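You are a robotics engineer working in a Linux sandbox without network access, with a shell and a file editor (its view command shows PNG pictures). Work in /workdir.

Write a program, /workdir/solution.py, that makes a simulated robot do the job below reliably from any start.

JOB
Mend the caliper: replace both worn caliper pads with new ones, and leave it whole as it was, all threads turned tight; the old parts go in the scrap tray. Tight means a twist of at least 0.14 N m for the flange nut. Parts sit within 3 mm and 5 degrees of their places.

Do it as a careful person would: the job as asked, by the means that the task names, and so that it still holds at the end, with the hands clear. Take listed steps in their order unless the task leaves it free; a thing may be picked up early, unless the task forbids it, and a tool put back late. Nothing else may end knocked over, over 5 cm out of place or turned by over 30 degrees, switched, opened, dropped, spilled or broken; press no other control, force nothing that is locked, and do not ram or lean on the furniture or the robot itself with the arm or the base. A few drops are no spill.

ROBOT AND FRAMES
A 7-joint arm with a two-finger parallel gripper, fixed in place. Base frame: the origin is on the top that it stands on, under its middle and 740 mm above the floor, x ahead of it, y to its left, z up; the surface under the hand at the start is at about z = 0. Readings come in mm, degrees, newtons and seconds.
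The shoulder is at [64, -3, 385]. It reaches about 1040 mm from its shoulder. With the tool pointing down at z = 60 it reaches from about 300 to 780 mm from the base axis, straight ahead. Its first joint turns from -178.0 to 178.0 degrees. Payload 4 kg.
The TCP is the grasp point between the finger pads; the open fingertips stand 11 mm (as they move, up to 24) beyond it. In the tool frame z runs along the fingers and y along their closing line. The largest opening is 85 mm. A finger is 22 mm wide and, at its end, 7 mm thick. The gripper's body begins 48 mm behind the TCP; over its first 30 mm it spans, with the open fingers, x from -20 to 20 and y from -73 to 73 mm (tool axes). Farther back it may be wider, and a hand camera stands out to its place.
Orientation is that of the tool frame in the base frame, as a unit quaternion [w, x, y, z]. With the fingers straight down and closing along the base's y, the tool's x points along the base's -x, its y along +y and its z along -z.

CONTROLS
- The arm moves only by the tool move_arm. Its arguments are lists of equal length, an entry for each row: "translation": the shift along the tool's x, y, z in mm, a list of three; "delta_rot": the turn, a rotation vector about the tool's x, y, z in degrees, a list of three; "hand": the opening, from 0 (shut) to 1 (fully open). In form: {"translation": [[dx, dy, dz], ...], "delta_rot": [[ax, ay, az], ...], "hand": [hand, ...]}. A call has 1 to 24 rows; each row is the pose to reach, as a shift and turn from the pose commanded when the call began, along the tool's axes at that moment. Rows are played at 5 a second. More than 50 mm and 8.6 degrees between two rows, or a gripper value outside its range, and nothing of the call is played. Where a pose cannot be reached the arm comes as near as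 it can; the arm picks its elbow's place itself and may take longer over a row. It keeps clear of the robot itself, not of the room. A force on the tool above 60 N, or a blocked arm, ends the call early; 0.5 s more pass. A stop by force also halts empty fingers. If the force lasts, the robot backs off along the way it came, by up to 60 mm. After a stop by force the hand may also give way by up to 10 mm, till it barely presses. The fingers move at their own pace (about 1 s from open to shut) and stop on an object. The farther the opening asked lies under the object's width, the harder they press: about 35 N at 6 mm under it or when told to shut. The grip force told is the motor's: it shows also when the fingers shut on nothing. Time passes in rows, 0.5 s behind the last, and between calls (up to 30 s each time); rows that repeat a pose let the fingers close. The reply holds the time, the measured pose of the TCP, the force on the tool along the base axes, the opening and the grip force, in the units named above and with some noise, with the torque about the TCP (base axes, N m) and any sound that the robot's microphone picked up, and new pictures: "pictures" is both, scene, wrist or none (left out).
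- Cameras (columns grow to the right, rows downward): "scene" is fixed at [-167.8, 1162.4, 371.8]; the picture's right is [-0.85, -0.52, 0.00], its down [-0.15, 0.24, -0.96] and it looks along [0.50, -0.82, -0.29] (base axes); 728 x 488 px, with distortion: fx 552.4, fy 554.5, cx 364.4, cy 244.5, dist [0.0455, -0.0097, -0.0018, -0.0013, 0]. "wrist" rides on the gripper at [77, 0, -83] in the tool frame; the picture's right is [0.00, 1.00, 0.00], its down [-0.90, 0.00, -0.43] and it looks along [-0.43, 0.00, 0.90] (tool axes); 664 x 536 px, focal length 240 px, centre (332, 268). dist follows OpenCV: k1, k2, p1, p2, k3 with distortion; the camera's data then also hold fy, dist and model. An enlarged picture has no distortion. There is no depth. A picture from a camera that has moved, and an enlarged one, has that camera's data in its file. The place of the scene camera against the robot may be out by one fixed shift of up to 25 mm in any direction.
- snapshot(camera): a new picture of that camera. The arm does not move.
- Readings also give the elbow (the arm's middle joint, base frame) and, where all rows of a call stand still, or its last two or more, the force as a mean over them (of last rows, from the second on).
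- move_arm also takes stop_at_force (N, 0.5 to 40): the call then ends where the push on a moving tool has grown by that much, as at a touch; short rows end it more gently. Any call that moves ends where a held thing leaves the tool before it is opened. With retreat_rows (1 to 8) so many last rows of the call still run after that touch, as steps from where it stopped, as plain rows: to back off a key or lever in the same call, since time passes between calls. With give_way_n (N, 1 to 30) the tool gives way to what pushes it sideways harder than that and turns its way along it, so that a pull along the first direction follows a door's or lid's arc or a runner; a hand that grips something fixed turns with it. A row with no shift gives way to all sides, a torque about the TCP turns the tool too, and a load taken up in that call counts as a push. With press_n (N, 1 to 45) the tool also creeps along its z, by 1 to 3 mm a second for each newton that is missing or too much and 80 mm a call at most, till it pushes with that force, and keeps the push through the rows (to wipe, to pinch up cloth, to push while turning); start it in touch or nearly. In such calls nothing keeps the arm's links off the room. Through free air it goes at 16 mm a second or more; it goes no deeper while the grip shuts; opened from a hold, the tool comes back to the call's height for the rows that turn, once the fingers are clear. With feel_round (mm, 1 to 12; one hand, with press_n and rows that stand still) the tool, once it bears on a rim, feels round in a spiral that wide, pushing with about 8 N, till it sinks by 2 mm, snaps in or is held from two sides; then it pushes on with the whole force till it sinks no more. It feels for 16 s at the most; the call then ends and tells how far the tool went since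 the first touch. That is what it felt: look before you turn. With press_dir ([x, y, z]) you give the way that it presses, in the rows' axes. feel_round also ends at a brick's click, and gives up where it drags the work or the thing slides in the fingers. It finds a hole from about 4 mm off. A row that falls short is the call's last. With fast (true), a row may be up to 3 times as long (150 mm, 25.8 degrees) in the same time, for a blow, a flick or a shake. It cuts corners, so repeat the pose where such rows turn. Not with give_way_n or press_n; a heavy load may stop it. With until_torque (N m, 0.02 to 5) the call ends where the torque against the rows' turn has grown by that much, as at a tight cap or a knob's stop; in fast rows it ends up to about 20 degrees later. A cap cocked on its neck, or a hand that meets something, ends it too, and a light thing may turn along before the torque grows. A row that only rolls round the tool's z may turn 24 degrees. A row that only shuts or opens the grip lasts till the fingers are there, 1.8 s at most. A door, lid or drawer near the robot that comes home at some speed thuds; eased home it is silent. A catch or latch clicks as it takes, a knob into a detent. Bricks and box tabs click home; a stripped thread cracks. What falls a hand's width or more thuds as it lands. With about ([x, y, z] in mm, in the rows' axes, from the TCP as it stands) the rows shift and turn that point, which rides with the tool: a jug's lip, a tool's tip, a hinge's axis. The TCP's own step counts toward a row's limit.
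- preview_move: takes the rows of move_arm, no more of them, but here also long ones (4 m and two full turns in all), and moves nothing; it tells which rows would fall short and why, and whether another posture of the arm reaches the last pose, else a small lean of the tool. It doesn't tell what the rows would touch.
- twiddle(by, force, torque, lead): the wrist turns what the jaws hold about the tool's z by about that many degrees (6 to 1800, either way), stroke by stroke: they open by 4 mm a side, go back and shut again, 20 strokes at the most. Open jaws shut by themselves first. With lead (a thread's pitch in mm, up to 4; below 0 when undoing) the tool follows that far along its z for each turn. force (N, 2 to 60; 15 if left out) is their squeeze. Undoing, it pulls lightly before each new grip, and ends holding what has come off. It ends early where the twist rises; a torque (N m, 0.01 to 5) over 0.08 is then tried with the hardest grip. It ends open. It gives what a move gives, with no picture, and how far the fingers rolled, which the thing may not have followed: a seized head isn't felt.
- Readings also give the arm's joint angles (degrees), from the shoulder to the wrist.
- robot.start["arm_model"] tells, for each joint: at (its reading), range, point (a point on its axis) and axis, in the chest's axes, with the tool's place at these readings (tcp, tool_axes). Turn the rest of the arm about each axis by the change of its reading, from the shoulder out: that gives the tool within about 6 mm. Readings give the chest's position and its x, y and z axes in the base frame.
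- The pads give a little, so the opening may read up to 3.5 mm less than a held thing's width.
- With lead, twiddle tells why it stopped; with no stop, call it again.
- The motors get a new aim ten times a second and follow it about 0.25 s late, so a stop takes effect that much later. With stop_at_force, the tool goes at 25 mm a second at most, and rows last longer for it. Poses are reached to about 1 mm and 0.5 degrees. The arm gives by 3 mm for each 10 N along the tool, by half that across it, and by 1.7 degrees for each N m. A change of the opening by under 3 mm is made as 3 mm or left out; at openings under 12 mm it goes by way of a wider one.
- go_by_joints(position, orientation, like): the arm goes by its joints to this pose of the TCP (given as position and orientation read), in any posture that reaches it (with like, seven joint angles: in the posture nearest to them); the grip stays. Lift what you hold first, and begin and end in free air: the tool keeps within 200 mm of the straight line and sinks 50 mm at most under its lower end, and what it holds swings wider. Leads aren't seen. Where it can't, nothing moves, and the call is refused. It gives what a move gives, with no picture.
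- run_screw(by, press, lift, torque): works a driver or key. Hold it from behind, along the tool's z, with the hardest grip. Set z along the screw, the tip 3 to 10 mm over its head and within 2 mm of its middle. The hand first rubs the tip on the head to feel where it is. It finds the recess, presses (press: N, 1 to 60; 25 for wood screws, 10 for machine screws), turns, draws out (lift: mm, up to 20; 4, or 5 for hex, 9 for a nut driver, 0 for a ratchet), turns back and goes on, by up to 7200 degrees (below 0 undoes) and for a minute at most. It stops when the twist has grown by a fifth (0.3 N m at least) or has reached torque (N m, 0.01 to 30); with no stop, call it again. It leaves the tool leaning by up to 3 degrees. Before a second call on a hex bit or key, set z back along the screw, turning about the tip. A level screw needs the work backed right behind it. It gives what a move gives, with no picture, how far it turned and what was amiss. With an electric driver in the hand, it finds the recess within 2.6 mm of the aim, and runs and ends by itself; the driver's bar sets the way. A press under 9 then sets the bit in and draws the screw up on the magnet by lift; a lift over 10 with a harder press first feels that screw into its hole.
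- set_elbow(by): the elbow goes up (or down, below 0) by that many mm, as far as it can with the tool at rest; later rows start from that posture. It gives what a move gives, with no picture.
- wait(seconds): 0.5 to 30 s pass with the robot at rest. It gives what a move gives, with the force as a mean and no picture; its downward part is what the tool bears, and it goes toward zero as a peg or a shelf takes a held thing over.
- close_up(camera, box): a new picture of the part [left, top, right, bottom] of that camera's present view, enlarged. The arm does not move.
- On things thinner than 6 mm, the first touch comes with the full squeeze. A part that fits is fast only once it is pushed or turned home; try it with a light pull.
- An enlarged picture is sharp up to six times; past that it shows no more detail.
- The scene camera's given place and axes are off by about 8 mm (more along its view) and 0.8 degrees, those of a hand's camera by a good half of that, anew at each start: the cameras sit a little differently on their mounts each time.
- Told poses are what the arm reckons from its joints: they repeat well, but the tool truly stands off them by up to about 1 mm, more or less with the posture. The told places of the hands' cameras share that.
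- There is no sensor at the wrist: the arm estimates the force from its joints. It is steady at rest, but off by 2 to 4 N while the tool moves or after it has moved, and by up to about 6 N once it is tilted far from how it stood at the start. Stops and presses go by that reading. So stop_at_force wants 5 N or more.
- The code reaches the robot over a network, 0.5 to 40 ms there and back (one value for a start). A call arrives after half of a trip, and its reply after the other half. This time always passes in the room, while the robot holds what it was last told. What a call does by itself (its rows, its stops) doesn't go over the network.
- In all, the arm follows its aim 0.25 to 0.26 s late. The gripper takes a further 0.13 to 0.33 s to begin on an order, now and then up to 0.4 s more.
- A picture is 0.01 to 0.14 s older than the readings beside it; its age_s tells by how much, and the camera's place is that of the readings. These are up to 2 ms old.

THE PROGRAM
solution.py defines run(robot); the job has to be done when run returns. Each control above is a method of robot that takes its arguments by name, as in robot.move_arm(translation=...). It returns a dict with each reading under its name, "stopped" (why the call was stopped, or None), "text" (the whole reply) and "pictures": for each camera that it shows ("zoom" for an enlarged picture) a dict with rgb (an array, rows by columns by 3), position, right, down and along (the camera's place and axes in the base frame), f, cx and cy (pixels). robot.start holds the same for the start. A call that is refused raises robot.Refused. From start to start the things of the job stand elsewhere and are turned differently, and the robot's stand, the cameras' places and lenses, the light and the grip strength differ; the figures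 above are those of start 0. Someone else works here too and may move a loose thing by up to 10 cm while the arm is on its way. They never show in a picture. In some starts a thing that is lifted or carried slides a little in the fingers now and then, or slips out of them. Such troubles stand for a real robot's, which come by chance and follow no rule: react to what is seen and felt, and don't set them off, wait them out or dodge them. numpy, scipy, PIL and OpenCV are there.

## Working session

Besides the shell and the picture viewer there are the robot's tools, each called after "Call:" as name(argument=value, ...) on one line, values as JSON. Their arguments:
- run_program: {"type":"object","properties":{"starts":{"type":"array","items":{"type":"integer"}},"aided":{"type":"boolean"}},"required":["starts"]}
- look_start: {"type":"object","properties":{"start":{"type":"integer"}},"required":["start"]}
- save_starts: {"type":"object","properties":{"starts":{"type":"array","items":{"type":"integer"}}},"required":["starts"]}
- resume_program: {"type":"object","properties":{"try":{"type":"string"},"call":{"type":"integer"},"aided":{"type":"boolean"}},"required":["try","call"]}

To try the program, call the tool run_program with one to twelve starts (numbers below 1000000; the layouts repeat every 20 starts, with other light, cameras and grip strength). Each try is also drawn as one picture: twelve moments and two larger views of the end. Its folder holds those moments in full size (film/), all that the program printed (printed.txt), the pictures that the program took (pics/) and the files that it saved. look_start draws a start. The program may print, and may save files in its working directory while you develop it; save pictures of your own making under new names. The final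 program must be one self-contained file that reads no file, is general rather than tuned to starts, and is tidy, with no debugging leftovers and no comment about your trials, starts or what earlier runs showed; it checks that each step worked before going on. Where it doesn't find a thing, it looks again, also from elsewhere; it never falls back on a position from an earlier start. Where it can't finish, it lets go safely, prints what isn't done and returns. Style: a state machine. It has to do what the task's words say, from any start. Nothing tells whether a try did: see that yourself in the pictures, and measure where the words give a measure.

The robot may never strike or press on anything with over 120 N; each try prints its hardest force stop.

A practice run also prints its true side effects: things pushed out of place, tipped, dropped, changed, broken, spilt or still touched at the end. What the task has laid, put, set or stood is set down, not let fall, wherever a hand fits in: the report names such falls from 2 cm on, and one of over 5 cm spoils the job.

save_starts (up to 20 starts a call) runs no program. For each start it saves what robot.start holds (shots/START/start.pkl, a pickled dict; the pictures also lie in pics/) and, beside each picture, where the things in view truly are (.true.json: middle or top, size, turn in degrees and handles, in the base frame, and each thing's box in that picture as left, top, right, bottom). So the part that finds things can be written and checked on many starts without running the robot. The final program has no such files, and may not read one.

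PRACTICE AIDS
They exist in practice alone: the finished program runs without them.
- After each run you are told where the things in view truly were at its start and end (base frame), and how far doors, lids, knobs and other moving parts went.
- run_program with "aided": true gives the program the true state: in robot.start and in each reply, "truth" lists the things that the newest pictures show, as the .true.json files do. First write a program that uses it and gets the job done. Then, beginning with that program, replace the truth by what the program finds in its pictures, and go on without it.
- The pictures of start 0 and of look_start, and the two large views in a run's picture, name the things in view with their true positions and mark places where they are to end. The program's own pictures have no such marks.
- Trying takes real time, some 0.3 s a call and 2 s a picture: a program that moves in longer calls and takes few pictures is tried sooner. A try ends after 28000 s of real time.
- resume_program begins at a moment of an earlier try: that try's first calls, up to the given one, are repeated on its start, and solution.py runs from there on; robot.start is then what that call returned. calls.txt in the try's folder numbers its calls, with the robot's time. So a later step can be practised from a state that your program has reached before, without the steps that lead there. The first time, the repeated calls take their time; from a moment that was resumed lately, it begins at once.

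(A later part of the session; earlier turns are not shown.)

View /tmp/m.png

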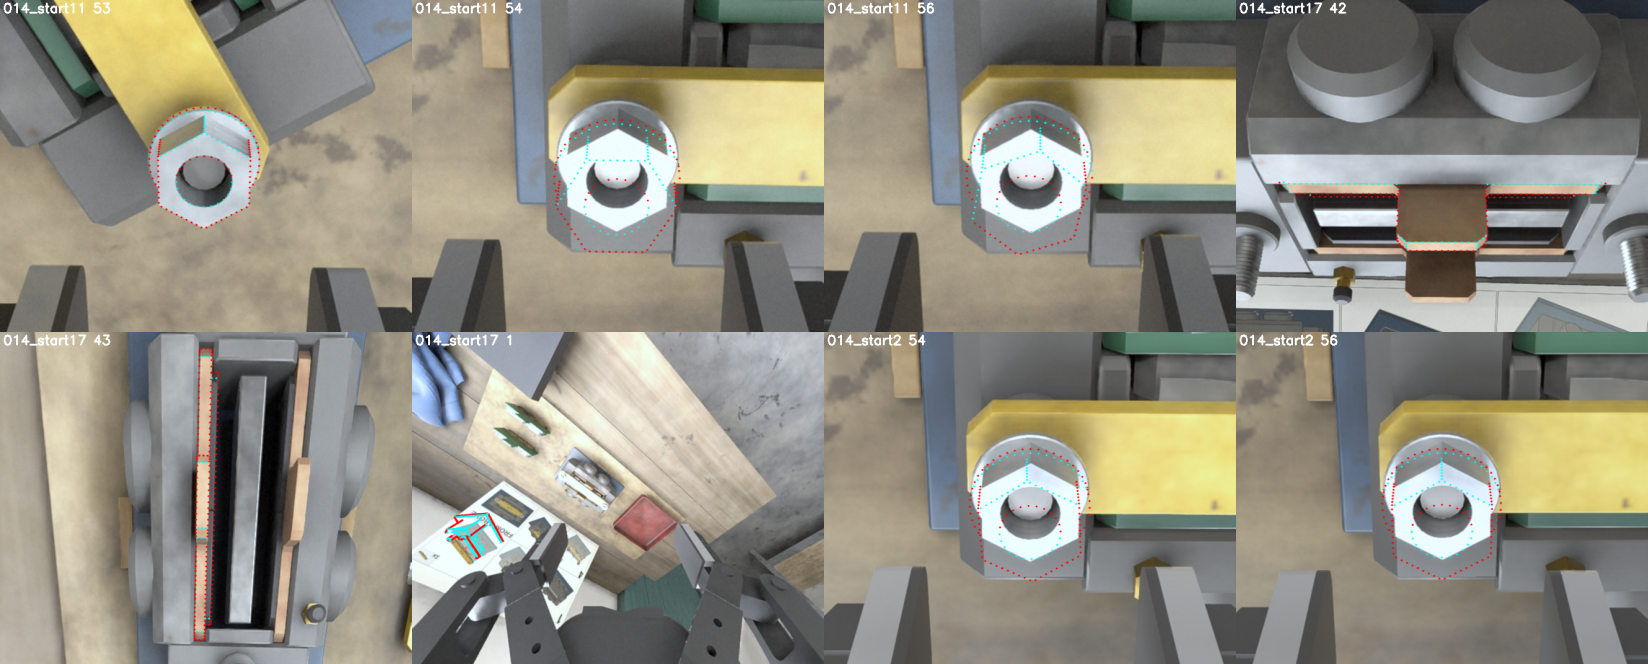

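```bash
cd /workdir; ls; cat src/a_vision.py
```

```text
__pycache__
build.sh
dev
lg.sh
pics
runs
shots
solution.py
src
start0
"""Mends the brake caliper: nuts off, retainer off, worn pads to the scrap tray, new pads in, all back and tight.

Things are found by their colour and then measured by fitting their shapes to the edges in the hand camera's
pictures. Lengths are in mm and angles in degrees. A pose is a 4 x 4 matrix in the base frame. The hand's frame is
the tool's turned over: its fingers point along -z and close along y, and the camera rides on its -x side.
"""
from enum import Enum, auto
from functools import lru_cache
from typing import NamedTuple

import cv2
import numpy as np
from numpy.linalg import inv, norm
from scipy.spatial import ConvexHull
from scipy.spatial.transform import Rotation


class Trouble(Exception):
    """A step did not work out."""


# ---------------------------------------------------------------------------------------------------------- poses

def pose(position=(0, 0, 0), yaw=0.0, pitch=0.0, roll=0.0):
    """Turned about z, then about its own y, then about its own x."""
    matrix = np.eye(4)
    matrix[:3, :3] = Rotation.from_euler('ZYX', [yaw, pitch, roll], degrees=True).as_matrix()
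    matrix[:3, 3] = position
    return matrix


def nudge(twist):
    """The pose of a shift and a small turn, given as a rotation vector."""
    matrix = pose(twist[:3])
    matrix[:3, :3] = Rotation.from_rotvec(twist[3:], degrees=True).as_matrix()
    return matrix


def apply(matrix, points):
    return np.asarray(points, float) @ matrix[:3, :3].T + matrix[:3, 3]


def raised(place, height):
    return pose((0, 0, height)) @ place


def yaw_of(place):
    return np.degrees(np.arctan2(place[1, 0], place[0, 0]))


def lean(place, other=np.eye(4)):
    """The angle between the z axes of two poses."""
    return np.degrees(np.arccos(np.clip(place[:3, 2] @ other[:3, 2], -1, 1)))


def apart(place, other):
    return norm(place[:3, 3] - other[:3, 3])


def wrap(angle, period=360):
    return (angle + period / 2) % period - period / 2


# --------------------------------------------------------------------------------------------------------- shapes

def prism(outline, low, high, axis=2):
    """The corners of an outline that is drawn out along an axis."""
    return np.vstack([np.insert(np.array(outline, float), axis, end, axis=1) for end in (low, high)])


def oblong(left, right, near, far, chamfer=0.0):
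    return [(x + i * chamfer * k, y + j * chamfer * (1 - k))
            for x, i in ((left, 1), (right, -1)) for y, j in ((near, 1), (far, -1)) for k in (0, 1)]


def polygon(radius, sides=24, centre=(0, 0)):
    angles = np.arange(sides) * 2 * np.pi / sides
    return np.column_stack([np.cos(angles), np.sin(angles)]) * radius + centre


class Solid:
    """A convex piece with points along its edges and on its faces. One without a colour is only in the way."""

    def __init__(self, corners, colour=None, spacing=2.0):
        self.corners, self.colour = np.array(corners, float), colour
        hull = ConvexHull(self.corners)
        self.planes = np.unique(hull.equations.round(6), axis=0)
        normals, scatter = hull.equations[:, :3], np.random.default_rng(0)
        edges, faces = [], []
        for i, triangle in enumerate(self.corners[hull.simplices]):
            for k, j in enumerate(hull.neighbors[i]):
                if j > i and normals[i] @ normals[j] < 0.9999:
                    a, b = np.delete(triangle, k, axis=0)
                    count = int(np.ceil(norm(b - a) / spacing))
                    edges += [[a + (b - a) * (n + 0.5) / count, (b - a) / norm(b - a), normals[i], normals[j]]
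                              for n in range(count)]
            area = norm(np.cross(triangle[1] - triangle[0], triangle[2] - triangle[0])) / 2
            shares = scatter.dirichlet([1, 1, 1], int(area / (1.5 * spacing) ** 2 + scatter.random()))
            faces += [[point, normals[i]] for point in shares @ triangle]
        self.edges, self.faces = np.reshape(edges, (-1, 4, 3)), np.reshape(faces, (-1, 2, 3))

    def distance(self, points):
        """Roughly how far outside the points are."""
        return (points @ self.planes[:, :3].T + self.planes[:, 3]).max(axis=1)

    def hides(self, points, eye, margin):
        """Which of the points lie behind this piece, as seen from the eye."""
        height = points @ self.planes[:, :3].T + self.planes[:, 3] - margin
        rate = (eye - points) @ self.planes[:, :3].T
        crossing = -height / np.where(np.abs(rate) < 1e-9, 1e-9, rate)
        enter = np.where(rate <= -1e-9, crossing, 0).max(axis=1).clip(0)
        leave = np.where(rate > -1e-9, crossing, 1).min(axis=1).clip(None, 1)
        return enter < leave


class Shape:
    """The pieces of a thing. A bore through the first piece is given by its rim: (x, y, z, radius)."""

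    def __init__(self, *solids, bores=()):
        self.solids = solids
        self.corners = np.vstack([solid.corners for solid in solids])
        self.skin = np.vstack([points[:, 0] for solid in solids for points in (solid.edges, solid.faces)])
        self.middle = (self.corners.min(axis=0) + self.corners.max(axis=0)) / 2
        self.edges, self.edge_colours = self._outer('edges', bores)
        self.faces, self.face_colours = self._outer('faces', bores)
        for x, y, z, radius in bores:
            rim = [[(x + radius * c, y + radius * s, z), (-s, c, 0), (0, 0, 1), (-c, -s, 0)] for c, s in polygon(1)]
            self.edges = np.vstack([self.edges, rim])
            self.edge_colours = np.append(self.edge_colours, [solids[0].colour] * len(rim))

    def _outer(self, kind, bores):
        """The edge or face points that no other piece covers, with their colours."""
        kept, colours = [], []
        for solid in self.solids:
            samples = getattr(solid, kind)
            keep = np.full(len(samples), solid.colour is not None)
            for other in self.solids:
                if other is not solid:
                    keep &= other.distance(samples[:, 0]) > 0.05
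            for x, y, _, radius in bores:
                keep &= norm(samples[:, 0, :2] - (x, y), axis=1) > radius + 0.5
            kept.append(samples[keep])
            colours += [solid.colour] * keep.sum()
        return np.vstack(kept), np.array(colours)

    def distance(self, points):
        return np.min([solid.distance(points) for solid in self.solids], axis=0)


# The caliper's frame lies on the board under its middle: y along the studs, x toward the bleed nipple.
BOARD_TOP, TRAY_FLOOR = 12.0, 4.0
STUD_Y, THREAD_TRAVEL, THREAD_PITCH = 70.0, 9.0, 1.5
SLOT_X, SLOT_Z, RETAINER_Z, NUT_Z = 20.4, 28.0, 79.0, 87.0
NUT_FLATS, RETAINER_WIDTH, TAB_WIDTH, PAD_THICKNESS = 17.0, 22.0, 28.0, 5.0


def caliper_shape():
    solids = [Solid(prism(oblong(-59.8, 59.8, -99.8, 99.8), 0, 9.3), 'blue', 3),
              Solid(prism(oblong(-5.8, 5.8, -46.7, 46.7), 30, 69.4), 'grey'),
              Solid(prism(polygon(5, 6, (32, -42)), 70, 93))]
    for s in (-1, 1):
        wall = [(23.2, 9), (23.2, 69.6), (24.8, 74), (38.1, 74), (44, 65.8), (44, 9)]
        end = [(57.5, 9), (57.5, 73.9), (80, 73.9), (86, 65.8), (86, 9)]
        stud = (0, s * STUD_Y)
        solids += [Solid(prism(np.multiply(wall, (s, 1)), -56.6, 56.6, axis=1), 'grey', 3),
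                   Solid(prism(np.multiply(end, (s, 1)), -35.6, 35.6, axis=0), 'grey', 3),
                   Solid(prism(oblong(-16.7, 16.7, s * 49.4, s * 55.8), 30, 73.5), 'grey'),
                   Solid(prism(polygon(10.1, 24, stud), 70, RETAINER_Z), 'grey'),
                   Solid([*prism(polygon(4.9, 16, stud), 75, 101), *prism(polygon(4.1, 16, stud), 76, 101.8)], 'grey')]
        solids += [Solid(prism(polygon(23, 12, (y, 44)), s * 40, s * 58, axis=0), spacing=6) for y in (-26, 26)]
    return Shape(*solids)


def pad_shape(colour, lining):
    """The frame lies in the middle of the backing's lower edge, with the lining toward +x."""
    return Shape(Solid(prism(oblong(-55, 55, 0, 44, 3.9), -2.5, 2.5, axis=0), colour),
                 Solid(prism(oblong(-14, 14, 35, 66, 3), -2.5, 2.5, axis=0), colour),
                 Solid(prism(oblong(-48, 48, 1, 43, 3), 0, 2.5 + lining, axis=0), 'grey'))


def tray_shape():
    """The frame lies under the tray's middle."""
    walls = [oblong(s * 82, s * 85, -82, 82) for s in (-1, 1)] + [oblong(-77, 77, s * 87, s * 90) for s in (-1, 1)]
    return Shape(Solid(prism(oblong(-84, 84, -89, 89, 6), 0, TRAY_FLOOR), 'red', 5),
                 *[Solid(prism(wall, 1, 30), 'red', 5) for wall in walls])


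CALIPER, TRAY = caliper_shape(), tray_shape()
NEW_PAD, WORN_PAD = pad_shape('green', 11), pad_shape('rust', 3)
RETAINER = Shape(Solid(prism(oblong(-11.1, 11.1, -83, 83, 5.1), 1, 8), 'yellow'),
                 Solid(prism(oblong(-13, 13, -42, 42), -6, -1), spacing=6),
                 bores=[(0, s * STUD_Y, 8, 5.2) for s in (-1, 1)])
NUT = Shape(Solid(prism(polygon(9.8, 6), 0.5, 10.8), 'steel', 1.2), Solid(prism(polygon(10.8), 0, 1.7), 'steel', 1.5),
            bores=[(0, 0, 10.8, 5.2)])
FINGER = Shape(*[Solid(prism(oblong(-11, 11, 0, 37, 2.5), low, high, axis=1), 'grey', 1)
                 for low, high in ((0, 1.45), (1.6, 6.7))])


def tip_depth(gap):
    """How far the fingertips stand beyond the TCP; they swing on links."""
    return np.sqrt(57.15 ** 2 - (gap / 2 - 5.8) ** 2) - 32.85


@lru_cache(maxsize=None)
def hand_shape(gap):
    """The room that the fingers, their links, the body and the camera take up."""
    side, tip = gap / 2, -tip_depth(gap)
    solids = [Solid(prism(oblong(-38, 38, -42, 42, 14), 74, 220), spacing=8),
              Solid(prism(oblong(-20, 20, -30, 30), 48, 80), spacing=8)]
    for s in (-1, 1):
        finger = [(side + 3, tip + 8), (side + 13, tip + 8), (side + 26, tip + 36), (side + 3, tip + 40)]
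        links = [(side + 2, tip + 34), (side + 20, tip + 30), (52 + side / 2, 50), (52 + side / 2, 78), (4, 62)]
        solids += [Solid(prism(oblong(-11, 11, s * (side - 1), s * (side + 7)), tip, tip + 37), spacing=3),
                   Solid(prism(np.multiply(finger, (s, 1)), -9, 9, axis=0), spacing=4),
                   Solid(prism(np.multiply(links, (s, 1)), -20, 20, axis=0), spacing=6)]
    return Shape(*solids)


CAMERA_HOUSING = Shape(Solid(prism(oblong(-105, -35, -25, 25), 70, 125), spacing=8))


# ------------------------------------------------------------------------------------------------------- pictures

# Each colour is a stretch in the plane of log(red / green) and log(blue / green): its two ends and its breadth.
COLOURS = {
    'grey': ((-0.03, 0.04), (0.01, -0.03), 0.06),
    'steel': ((-0.05, 0.06), (0.02, -0.06), 0.06),
    'blue': ((-0.06, 0.08), (-0.25, 0.30), 0.06),
    'wood': ((0.09, -0.15), (0.12, -0.23), 0.05),
    'rust': ((0.20, -0.17), (0.30, -0.28), 0.055),
    'red': ((0.33, -0.02), (0.80, -0.03), 0.10),
    'green': ((-0.20, -0.27), (-0.60, -0.30), 0.13),
    'yellow': ((0.00, -0.46), (0.18, -1.20), 0.14),
}


def likeness(rgb, colour):
    """How well white-balanced pixels match a colour, from 0 to 1."""
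    first, last, breadth = (np.array(entry) for entry in COLOURS[colour])
    tint = np.log((rgb[..., ::2] + 8) / (rgb[..., 1:2] + 8)) - first
    share = (tint @ (last - first) / norm(last - first) ** 2).clip(0, 1)
    return 1 / (1 + (norm(tint - share[..., None] * (last - first), axis=-1) / breadth) ** 4)


def likenesses(rgb, colours):
    match = np.zeros(rgb.shape[:-1])
    for colour in set(colours):
        match[colours == colour] = likeness(rgb[colours == colour], colour)
    return match


def camera_pose(picture):
    camera = pose(picture['position'])
    axes = np.column_stack([picture[axis] for axis in ('right', 'down', 'along')])
    camera[:3, :3] = Rotation.from_matrix(axes).as_matrix()
    return camera


class View:
    """A picture with its camera. Things in it are given as pairs of a shape and a pose."""

    def __init__(self, picture, camera, white, hand=None, gap=None):
        self.image = cv2.GaussianBlur(picture['rgb'].astype(np.float32), (0, 0), 0.7) / np.float32(white)
        self.focal, self.centre = picture['f'], np.array([picture['cx'], picture['cy']]) - 0.5
        self.camera, self.hand, self.gap = camera, hand, gap

    def project(self, points):
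        local = apply(inv(self.camera), points)
        return local[..., :2] / local[..., 2:].clip(1) * self.focal + self.centre

    def on_level(self, pixels, height):
        """Where the rays through these pixels meet a level plane."""
        rays = np.insert((pixels - self.centre) / self.focal, 2, 1, axis=-1) @ self.camera[:3, :3].T
        return self.camera[:3, 3] + rays * (height - self.camera[2, 3]) / rays[..., 2:].clip(None, -0.02)

    def sample(self, pixels):
        grid = np.float32(pixels).reshape(len(pixels), -1, 2)
        found = cv2.remap(self.image, grid, None, cv2.INTER_LINEAR, borderMode=cv2.BORDER_REPLICATE)
        return found.reshape(pixels.shape[:-1] + (3,))

    def shows(self, points, others=(), own=None):
        """Which points are in the picture, and not behind the hand, other things or the thing they belong to."""
        pixels = self.project(points)
        shown = ((pixels > 3) & (pixels < np.array(self.image.shape[1::-1]) - 4)).all(axis=1)
        screens = [(*thing, 0.3) for thing in others] + ([(*own, -0.05)] if own else [])
        if self.hand is not None and not (own and own[0] is FINGER):
            screens.append((hand_shape(round(self.gap)), self.hand, -0.4))
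        for shape, place, margin in screens:
            local, eye = apply(inv(place), points), apply(inv(place), self.camera[:3, 3])
            for solid in shape.solids:
                shown[shown] = ~solid.hides(local[shown], eye, margin)
        return shown

    def faces(self, shape, place, others=()):
        """The points of a thing's faces that can be seen, with the colours that they should have."""
        points, normals = apply(place, shape.faces[:, 0]), shape.faces[:, 1] @ place[:3, :3].T
        sight = self.camera[:3, 3] - points
        keep = (normals * sight).sum(axis=1) > 0.15 * norm(sight, axis=1)
        keep[keep] = self.shows(points[keep], others, (shape, place))
        return points[keep], shape.face_colours[keep]

    def blobs(self, colour):
        """The pixels of each patch of a colour."""
        mask = np.uint8(likeness(self.image, colour) > 0.5)
        count, labels = cv2.connectedComponents(cv2.dilate(mask, np.ones((3, 3), np.uint8)))
        pixels, owners = np.column_stack([columns, rows]), labels[rows, columns]
        return [pixels[owners == label] for label in np.flatnonzero(np.bincount(owners, minlength=count) >= 20)]


def footprint(points):
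    """The middle, length, width and yaw (with y along it) of the smallest level oblong round some points."""
    middle, (a, b), angle = cv2.minAreaRect(np.float32(points[:, :2]))
    return np.array(middle), max(a, b), min(a, b), angle + (90 if a > b else 0)


# -------------------------------------------------------------------------------------------------------- fitting

class Trace:
    """The edges of a picture that lie within reach of the visible edges of a shape."""

    def __init__(self, view, shape, place, reach, others=()):
        points = apply(place, shape.edges[:, 0])
        tangent, first, second = (shape.edges[:, 1:] @ place[:3, :3].T).transpose(1, 0, 2)
        sight = view.camera[:3, 3] - points
        sight /= norm(sight, axis=1, keepdims=True)
        facing = np.stack([(first * sight).sum(axis=1), (second * sight).sum(axis=1)])
        outline = facing.min(axis=0) < 0.02
        keep = (facing.max(axis=0) > 0.06) & (outline | ((first * second).sum(axis=1) < 0.85))
        keep &= np.abs((tangent * sight).sum(axis=1)) < 0.95
        keep[keep] = view.shows(points[keep], others, (shape, place))
        across = np.cross(tangent[keep], sight[keep])
        outward = np.copysign(1, (across * (first + second)[keep]).sum(axis=1, keepdims=True))
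        self.points, self.outline = points[keep], outline[keep]
        self.across = across * outward / norm(across, axis=1, keepdims=True)
        self.offsets = self.strengths = self.pixel = np.zeros((0, 1))
        if keep.any():
            self._search(view, shape.edge_colours[keep], reach)

    def _search(self, view, colours, reach):
        """Finds the steps in colour across each edge point, and weighs them by the colours on their two sides."""
        pixels = view.project(self.points)
        stride = (view.project(self.points + 0.1 * self.across) - pixels) / 0.1
        self.pixel = 1 / norm(stride, axis=1, keepdims=True)
        rung, ladder = np.maximum(reach / 10, 0.7 * self.pixel), np.arange(-14, 15)
        rgb = view.sample(pixels[:, None] + (rung * ladder)[..., None] * stride[:, None])
        contrast = norm(rgb[:, 2:] - rgb[:, :-2], axis=2) / (norm(rgb[:, 2:] + rgb[:, :-2], axis=2) / 2 + 60)
        before, here, after = contrast[:, 1:-3], contrast[:, 2:-2], contrast[:, 3:-1]
        peak = (here > before) & (here >= after)
        self.offsets = rung * (ladder[3:-3] + peak * (after - before) / np.maximum(2 * here - before - after, 1e-6) / 2)
        match = likenesses(rgb, colours)
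        inside, outside = match[:, :-6], match[:, 6:]
        gate = np.where(self.outline[:, None], inside * (1 - 0.6 * outside), 0.4 * inside * outside)
        self.strengths = peak * gate * here ** 2 / (here ** 2 + 0.06 ** 2)

    def rates(self, frame):
        """How far each point moves across its edge for a twist that is given in this frame."""
        points, across = apply(inv(frame), self.points), self.across @ frame[:3, :3]
        return np.hstack([across, np.radians(np.cross(points, across))])

    def pull(self, moved, width):
        """Where the picture's edges draw each point once it has moved so far, and how strongly."""
        width = np.maximum(width, 0.7 * self.pixel)
        near = self.strengths * np.exp(-0.5 * ((self.offsets - moved[:, None]) / width) ** 2)
        total = near.sum(axis=1)
        return (near * self.offsets).sum(axis=1) / (total + 1e-9), total / (total + 0.15)


def settle(terms, slack, so_far, reach):
    """The twist that brings traces, each with its rates, onto the edges; slack is how far it is likely to go."""
    stiffness, twist = 1 / np.square(slack), np.zeros(len(slack))
    for width in np.geomspace(reach / 2, reach / 5, 6):
        matrix, vector = np.diag(stiffness), -stiffness * so_far
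        for trace, rates in terms:
            offsets, weights = trace.pull(rates @ twist, width)
            matrix += rates.T @ (rates * weights[:, None])
            vector += rates.T @ (weights * offsets)
        twist = np.linalg.solve(matrix, vector)
    return twist


# How far a thing is likely to be from a guess: along x, y and z, and about them.
LEVEL = (20, 20, 0.05, 0.02, 0.02, 20)
LOOSE = (10, 10, 5, 8, 8, 10)
SEATED = (3, 3, 3, 0.5, 0.5, 1)
CLAMPED = (2, 2, 0.15, 0.02, 0.02, 0.5)
THREADED = (0.2, 0.2, 5, 0.02, 0.02, 30)
GRIPPED = (4, 0.3, 4, 0.4, 8, 0.4)
PINCHED = (1.2, 0.3, 4, 0.4, 3, 0.4)


def fit(shape, place, views, slack, reach, others=(), pivot=None):
    """Moves a shape from a guess onto the edges in the views, about its middle or about a pivot."""
    pivot = pose(apply(place, shape.middle)) if pivot is None else pivot
    so_far = np.zeros(6)
    for stage in [r for r in (16, 8, 4, 4, 2, 2, 1, 1) if r <= reach]:
        traces = [Trace(view, shape, place, stage, others) for view in views]
        twist = settle([(trace, trace.rates(pivot)) for trace in traces], slack, so_far, stage)
        place, pivot = pivot @ nudge(twist) @ inv(pivot) @ place, pivot @ pose(twist[:3])
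        so_far += twist
    return place


def agreement(shape, place, views, others=()):
    """How well the views show a thing at a pose, from 0 to 1: by its edges and by its colours."""
    edges, colours = [], []
    for view in views:
        trace = Trace(view, shape, place, 1, others)
        edges += list(trace.pull(np.zeros(len(trace.points)), 0.5)[1])
        points, wanted = view.faces(shape, place, others)
        if len(points):
            colours += list(likenesses(view.sample(view.project(points)), wanted))
    return np.sum(edges) / max(len(edges), 40) * np.sum(colours) / max(len(colours), 10)


def best_fit(shape, guesses, views, slack, reach, others=(), pivot=None):
    """The best of the fits from several guesses, of which the first is the likeliest: its agreement and its pose."""
    places = [fit(shape, guess, views, slack, reach, others, pivot) for guess in guesses]
    scores = [agreement(shape, place, views, others) for place in places]
    best = np.argmax([1.05 * scores[0], *scores[1:]])
    return scores[best], places[best]


def calibrate(views, finger_views, caliper):
    """Corrects the views' cameras till the caliper stands still in them and the fingers are where they must be.

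    Returns the correction, as a pose in the frame of the camera as told, and the caliper's pose.
    """
    mount, so_far = np.eye(4), np.zeros(12)
    for stage, reach in enumerate((16, 8, 8, 4, 4, 2, 2, 4, 2, 2, 1, 1, 1)):
        with_fingers = stage > 6
        things, terms = [(CALIPER, caliper), (RETAINER, raised(caliper, RETAINER_Z))], []
        for view in views:
            for thing, other in (things, things[::-1]):
                trace = Trace(view, *thing, reach, [other])
                terms.append((trace, np.hstack([-trace.rates(view.camera), trace.rates(caliper)])))
        for view in finger_views * with_fingers:
            for turn in (0, 180):
                finger = view.hand @ pose(yaw=turn) @ pose((0, view.gap / 2, -tip_depth(view.gap)))
                trace = Trace(view, FINGER, finger, reach)
                terms.append((trace, np.pad(-trace.rates(view.camera), ((0, 0), (0, 6)))))
        slack = (6, 6, 6, 0.3, 0.3, 0.3, 20, 20, 1 if with_fingers else 0.02, 0.002, 0.002, 20)
        twist = settle(terms, slack, so_far, reach)
        so_far += twist
        mount, caliper = mount @ nudge(twist[:6]), caliper @ nudge(twist[6:])
        for view in views + finger_views:
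            view.camera = view.camera @ nudge(twist[:6])
    return mount, caliper
```

```bash
cd /workdir; cat src/b_robot.py; cat build.sh lg.sh; cat dev/wrap.py dev/pv.py dev/ed.py
```

```text
# ------------------------------------------------------------------------------------------------------ the robot

FLIP = np.diag([-1.0, 1.0, -1.0, 1.0])
FULL_OPENING, ROWS_PER_CALL, STROKE = 85.0, 24, 239.0
TRAVEL_LEVEL = 140.0


def bearing(place):
    return np.degrees(np.arctan2(place[1, 3], place[0, 3] - 60))


def wrist_angle(hand):
    """About where the arm's last joint stands when the hand has this pose."""
    return wrap(yaw_of(hand) + 180 - bearing(hand))


def strain(hand):
    """How awkward a pose is for the arm: by the turn of its wrist, and by a hand that leans away from it."""
    return abs(wrist_angle(hand)) + 400 * max(hand[:2, 2] @ hand[:2, 3] / norm(hand[:2, 3]), 0)


def lookout(point, height, wrist, aside=50.0):
    """A pose of the hand for looking down at a point, with the TCP so far aside that the camera is over it."""
    place = pose((*point[:2], height))
    return place @ pose(yaw=wrist - 180 + bearing(place)) @ pose((aside, 0, 0))


class Arm:
    """Moves the hand. Every move is reckoned from where the hand is measured to be."""

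    def __init__(self, robot):
        self.robot, self.reading, self.opening = robot, robot.start, FULL_OPENING
        model = robot.start['arm_model']
        shoulder, elbow, wrist = np.array(model['point'])[[1, 3, 5]]
        self.shoulder, self.hand_length = shoulder + robot.start['chest position'], norm(wrist - model['tcp'])
        self.length = norm(elbow - shoulder) + norm(wrist - elbow)

    @property
    def hand(self):
        tool = pose(self.reading['position'])
        tool[:3, :3] = Rotation.from_quat(np.roll(self.reading['orientation'], -1)).as_matrix()
        return tool @ FLIP

    @property
    def gap(self):
        return self.reading['finger_gap']

    def holds(self, width):
        return self.reading['gripper_force'] > 5 and abs(self.gap - width) < 2.5

    def _play(self, steps, openings, **options):
        """Plays rows that are given in the hand's frame, and tells whether a touch ended them."""
        steps = FLIP @ np.array(steps) @ FLIP
        try:
            self.reading = self.robot.move_arm(
                translation=steps[:, :3, 3].tolist(),
                delta_rot=Rotation.from_matrix(steps[:, :3, :3]).as_rotvec(degrees=True).tolist(),
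                hand=[opening / FULL_OPENING for opening in openings], **options)
        except self.robot.Refused as refusal:
            raise Trouble(f'a move was refused: {refusal}')
        self.opening, stopped = openings[-1], self.reading['stopped']
        if stopped and 'as much as was asked' not in stopped:
            raise Trouble(stopped)
        return bool(stopped)

    def _path(self, waypoints, step):
        """Poses in short steps through the waypoints, turning the way round that the wrist can go."""
        def unwound(place, wrist):
            yaw, pitch, roll = Rotation.from_matrix(place[:3, :3]).as_euler('ZYX', degrees=True)
            return np.array([*place[:3, 3], yaw + 360 * round((wrist - 180 + bearing(place) - yaw) / 360), pitch, roll])

        rows = [unwound(self.hand, self.reading['joint angles'][-1])]
        for waypoint in waypoints:
            start, end = rows[-1], unwound(waypoint, 0)
            count = int(max(norm((end - start)[:3]) / step, np.abs(end - start)[3:].sum() / 7.5)) + 1
            rows += list(np.linspace(start, end, count + 1)[1:])
        return [pose(row[:3], *row[3:]) for row in rows[1:] + rows[-1:]]

    def go(self, *waypoints, opening=None, step=40, **options):
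        """Moves through the waypoints, and tells whether a touch ended the move."""
        path, opening = self._path(waypoints, step), self.opening if opening is None else opening
        for first in range(0, len(path), ROWS_PER_CALL):
            steps = [inv(self.hand) @ place for place in path[first:first + ROWS_PER_CALL]]
            if self._play(steps, [opening] * len(steps), **options):
                return True
        if not options and (apart(self.hand, path[-1]) > 8 or lean(self.hand, path[-1]) > 4):
            raise Trouble('the arm fell short of a pose')
        return False

    def travel(self, target, load=(), opening=None):
        """Goes up, across and down, so that the fingers and the corners of a load pass over everything."""
        points = np.vstack([[(0, 0, -25)], *load])
        level = TRAVEL_LEVEL - min((points @ place[2, :3]).min() for place in (self.hand, target))
        if self.hand[2, 3] < level - 5:
            self.go(raised(self.hand, level - self.hand[2, 3]))
        self.go(raised(target, max(level - target[2, 3], 0)), target, opening=opening)

    def reaches(self, target):
        return 0.36 < norm(apply(target, (0, 0, self.hand_length)) - self.shoulder) / self.length < 0.98

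    def lower(self, target, depth=0.0, beyond=0.0):
        """Comes straight down on a pose whose last stretch leads into something; tells how far above it that ended."""
        for height in (12, 4):
            if self.hand[2, 3] > target[2, 3] + depth + height - 2:
                self.go(raised(target, depth + height), step=10)
        last = np.inf
        while self.go(raised(target, -beyond), step=2.5, stop_at_force=8):
            short = self.hand[2, 3] - target[2, 3]
            if short < 2 or short > last - 1:
                break
            last = short
        return self.hand[2, 3] - target[2, 3]

    def pull(self, height):
        """Lifts slowly, and tells whether what is held came along freely."""
        target = raised(self.hand, height)
        return any(not self.go(target, step=4, stop_at_force=12) for _ in range(2))

    def set_fingers(self, opening):
        self._play([np.eye(4)] * 2, [opening] * 2)

    def screw(self, angle):
        """Turns a held nut along its thread; above 0 tightens."""
        self._play([pose((0, 0, -angle / 360 * THREAD_PITCH), -angle)] * 2, [0, 0])

    def stroke(self, way, opening):
        """Takes a nut, turns it along its thread (1 tightens, -1 undoes), lets go and turns back."""
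        angles = np.linspace(0, way * STROKE, 11)
        forth = [pose((0, 0, -angle / 360 * THREAD_PITCH), -angle) for angle in (*angles, angles[-1])]
        back = [forth[-1] @ pose(yaw=angle) for angle in (*angles, angles[-1])]
        self._play(forth + back, [0] * len(forth) + [opening] * len(back))


class Eye:
    """Takes pictures with the hand camera."""

    def __init__(self, arm):
        self.arm, self.first = arm, arm.reading['pictures']['wrist']
        self.told, self.mount = inv(arm.hand) @ camera_pose(self.first), np.eye(4)
        self.size = np.array(self.first['rgb'].shape[1::-1])
        width, height = self.size
        grey_palm = self.first['rgb'][height - 36:height - 6, width // 2 - 60:width // 2 + 60].mean(axis=(0, 1))
        self.white = grey_palm / grey_palm.mean()

    def view(self, picture):
        hand = camera_pose(picture) @ inv(self.told)
        hand[:3, 3] = self.arm.hand[:3, 3]
        return View(picture, hand @ self.told @ self.mount, self.white, hand, self.arm.gap)

    def whole(self):
        return self.view(self.arm.robot.snapshot(camera='wrist')['pictures']['wrist'])

    def look(self, points, margin=12):
        """An enlarged view of some points and their surroundings."""
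        local = apply(inv(self.arm.hand @ self.told @ self.mount), points)
        local = np.vstack([local + (side * margin, side * margin, 0) for side in (-1, 1)])
        pixels = local[:, :2] / local[:, 2:].clip(1) * self.first['f'] + (self.first['cx'], self.first['cy'])
        low, high = pixels.min(axis=0).clip(0, self.size), pixels.max(axis=0).clip(0, self.size)
        half = self.size * max(*(high - low) / self.size, 1 / 6) / 2
        middle = ((low + high) / 2).clip(half, self.size - half)
        box = np.round([*(middle - half), *(middle + half)]).astype(int).tolist()
        return self.view(self.arm.robot.close_up(camera='wrist', box=box)['pictures']['zoom'])

    def balance(self, view, shape, place, others):
        """Takes the white balance from the grey faces of a thing."""
        points, colours = view.faces(shape, place, others)
        rgb = view.sample(view.project(points[colours == 'grey'])) + 1
        self.white = self.white * np.median(rgb / rgb.mean(axis=1, keepdims=True), axis=0)
#!/bin/bash
# build.sh [final]
cd /workdir; cat src/a_vision.py src/b_robot.py src/c_job.py > dev/prog.py
if [ "$1" = final ]; then cp dev/prog.py solution.py; else cat dev/prog.py dev/wrap.py $1 > solution.py; fi
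python3 -m py_compile solution.py && awk 'length>120{print "long line " NR}' dev/prog.py; wc -l dev/prog.py
#!/bin/bash
sed -E 's/ +/ /g; s/\[ /[/g; s/ \]/]/g; s/\. / /g; s/\.\]/]/g; s/-0([] ])/0\1/g' /workdir/runs/$1/log.txt | cut -c1-170


# ---- dev logging
import pickle, traceback, time
_LOG=open('log.txt','w'); _PICS=[]
np.set_printoptions(legacy='1.25',suppress=True,linewidth=200,precision=1)
def _six(M): return np.r_[M[:3,3],Rotation.from_matrix(M[:3,:3]).as_euler('ZYX',degrees=True)].round(1)
_J=[None]
def _log(*a): print(f"{_J[0].arm.reading['clock']:.0f}",*a,file=_LOG,flush=True)
def _rel(M): return _six(inv(_J[0].caliper)@M) if _J[0].caliper is not None else _six(M)
def _wrap(cls,name,after=None,before=None):
    f=getattr(cls,name)
    def g(self,*a,**k):
        if before: before(self,*a,**k)
        r=f(self,*a,**k)
        if after: after(self,r,*a,**k)
        return r
    setattr(cls,name,g)
for _s in State:
    if _s not in (State.DONE,State.CHOOSE): _wrap(Job,_s.name.lower(),before=lambda self,_n=_s.name:_log('==',_n))
_bf=best_fit
_T=[[]]
_TN={id(CALIPER):'brake caliper',id(NUT):'flange nut',id(RETAINER):'pad retainer',id(NEW_PAD):'new caliper pad',id(WORN_PAD):'worn caliper pad',id(TRAY):'scrap tray'}
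def _truth(shape,p):
    m=apply(p,shape.middle); t=[t for t in _T[0] if t['name']==_TN[id(shape)]]
    if not t: return ''
    t=min(t,key=lambda t:norm(t['centre']-m)); d=m-t['centre']
    return f"err {d.round(1)} tilt {t['tilt']}"+(' <<<<' if norm(d)>2.5 else '')
class _Proxy:
    def __init__(s,r): s.r=r
    def __getattr__(s,n):
        f=getattr(s.r,n)
        if n not in('close_up','snapshot'): return f
        def g(**k):
            z=f(**k); _T[0]=z.get('truth',[]); return z
        return g
_N={id(CALIPER):'caliper',id(NUT):'nut',id(RETAINER):'ret',id(NEW_PAD):'new',id(WORN_PAD):'worn',id(TRAY):'tray'}
def best_fit(shape,guesses,views,slack,reach,others=(),pivot=None):
    s,p=_bf(shape,guesses,views,slack,reach,others,pivot)
    _log('  fit',_N[id(shape)],'pic',views[0].n,f'{s:.2f}',*(('in hand',_six(inv(views[0].hand)@p)) if pivot is not None else (_rel(p),)),_truth(shape,p))
    _PICS[views[0].n].setdefault('fits',[]).append((_N[id(shape)],p,s,[(_N[id(a)],b) for a,b in others],guesses,slack))
    return s,p
def _view(self,v,picture):
    v.n=len(_PICS); _PICS.append(dict(jpg=cv2.imencode('.png',picture['rgb'])[1].tobytes(),f=picture['f'],cx=picture['cx'],cy=picture['cy'],camera=v.camera,hand=v.hand,gap=v.gap,white=self.white,caliper=_J[0].caliper,truth=_T[0]))
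_wrap(Eye,'view',_view)
_wrap(Arm,'lower',lambda self,r,*a,**k:_log('  lower short',round(r,1),'lateral',(self.hand[:2,3]-a[0][:2,3]).round(1),'hand',_rel(self.hand),'F',self.reading['wrist_force']))
_wrap(Arm,'set_fingers',lambda self,r,o:_log('  fingers',o,self.gap,self.reading['gripper_force']))
_wrap(Arm,'screw',lambda self,r,o:_log('  screw',self.gap,self.reading['ft_torque'][2]))
_wrap(Arm,'_play',lambda self,r,*a,**k:[_log('  SOUND',l) for l in self.reading['text'].split('\n') if 'sound' in l or 'heard' in l])
_wrap(Arm,'reaches',lambda self,r,t:r or _log('  unreachable',_rel(t)))
_wrap(Job,'caliper_from_here',lambda self,r:_log('  caliper',_rel(r)))
_wrap(Job,'calibrate',lambda self,r:_log('  mount',_six(self.eye.mount),'caliper',_six(self.caliper),'white',self.eye.white.round(2).tolist()))
_print=print
def print(*a,**k):
    _print(*a,**k)
    if 'file' not in k: _log('!!',*a)
def run(robot):
    job=Job(_Proxy(robot)); _J[0]=job
    try:
        #HOOK
        job.run()
    except Exception: _print(traceback.format_exc()[-700:])
    _print('clock',job.arm.reading['clock'])
    pickle.dump(_PICS,open('pics.pkl','wb'))
"""pv.py run:pic ... -> /tmp/m.png with the logged fits"""
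import sys,pickle,importlib
from prog import *
from data import show
np.set_printoptions(legacy='1.25',suppress=True,linewidth=200,precision=2)
SH={'caliper':CALIPER,'nut':NUT,'ret':RETAINER,'new':NEW_PAD,'worn':WORN_PAD,'tray':TRAY}
_C={}
def six(M): return np.r_[M[:3,3],Rotation.from_matrix(M[:3,:3]).as_euler('ZYX',degrees=True)].round(1)
def pics(run):
    if run not in _C:
        if len(_C)>3: _C.clear()
        _C[run]=pickle.load(open(f'/workdir/runs/{run}/pics.pkl','rb'))
    return _C[run]
def view(run,n):
    e=pics(run)[n]; pic=dict(e,rgb=cv2.imdecode(np.frombuffer(e['jpg'],np.uint8),1))
    return View(pic,e['camera'],e['white'],e['hand'],e['gap']),e
def draw(view,items,others=(),gamma=.8):
    im=np.uint8(255*(np.clip(view.image,0,255)/255)**gamma).copy()
    for sh,pl in items:
        t=Trace(view,sh,pl,1,others)
        if len(t.points):
            for q,o in zip(view.project(t.points),t.outline): cv2.circle(im,tuple(np.int32(q*16)),16,(255,0,0) if o else (0,255,255),-1,cv2.LINE_AA,4)
    return im
if __name__=='__main__':
    ims=[]
    for a in sys.argv[1:]:
        run,ns=a.split(':')
        for n in ns.split(','):
            v,e=view(run,int(n)); f=e.get('fits',[])
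            im=draw(v,[(SH[x[0]],x[1]) for x in f],[(SH[a],b) for a,b in f[0][3]] if f else ())
            cv2.putText(im,f'{run} {n}',(5,20),0,.7,(255,255,255),2); ims.append(im)
    show(ims,cols=min(4,len(ims)),scale=.62 if len(ims)>2 else .9)
def edit(p,*pairs):
    s=open(p).read()
    for a,b in pairs:
        assert a in s,(p,a)
        s=s.replace(a,b)
    open(p,'w').write(s)
```

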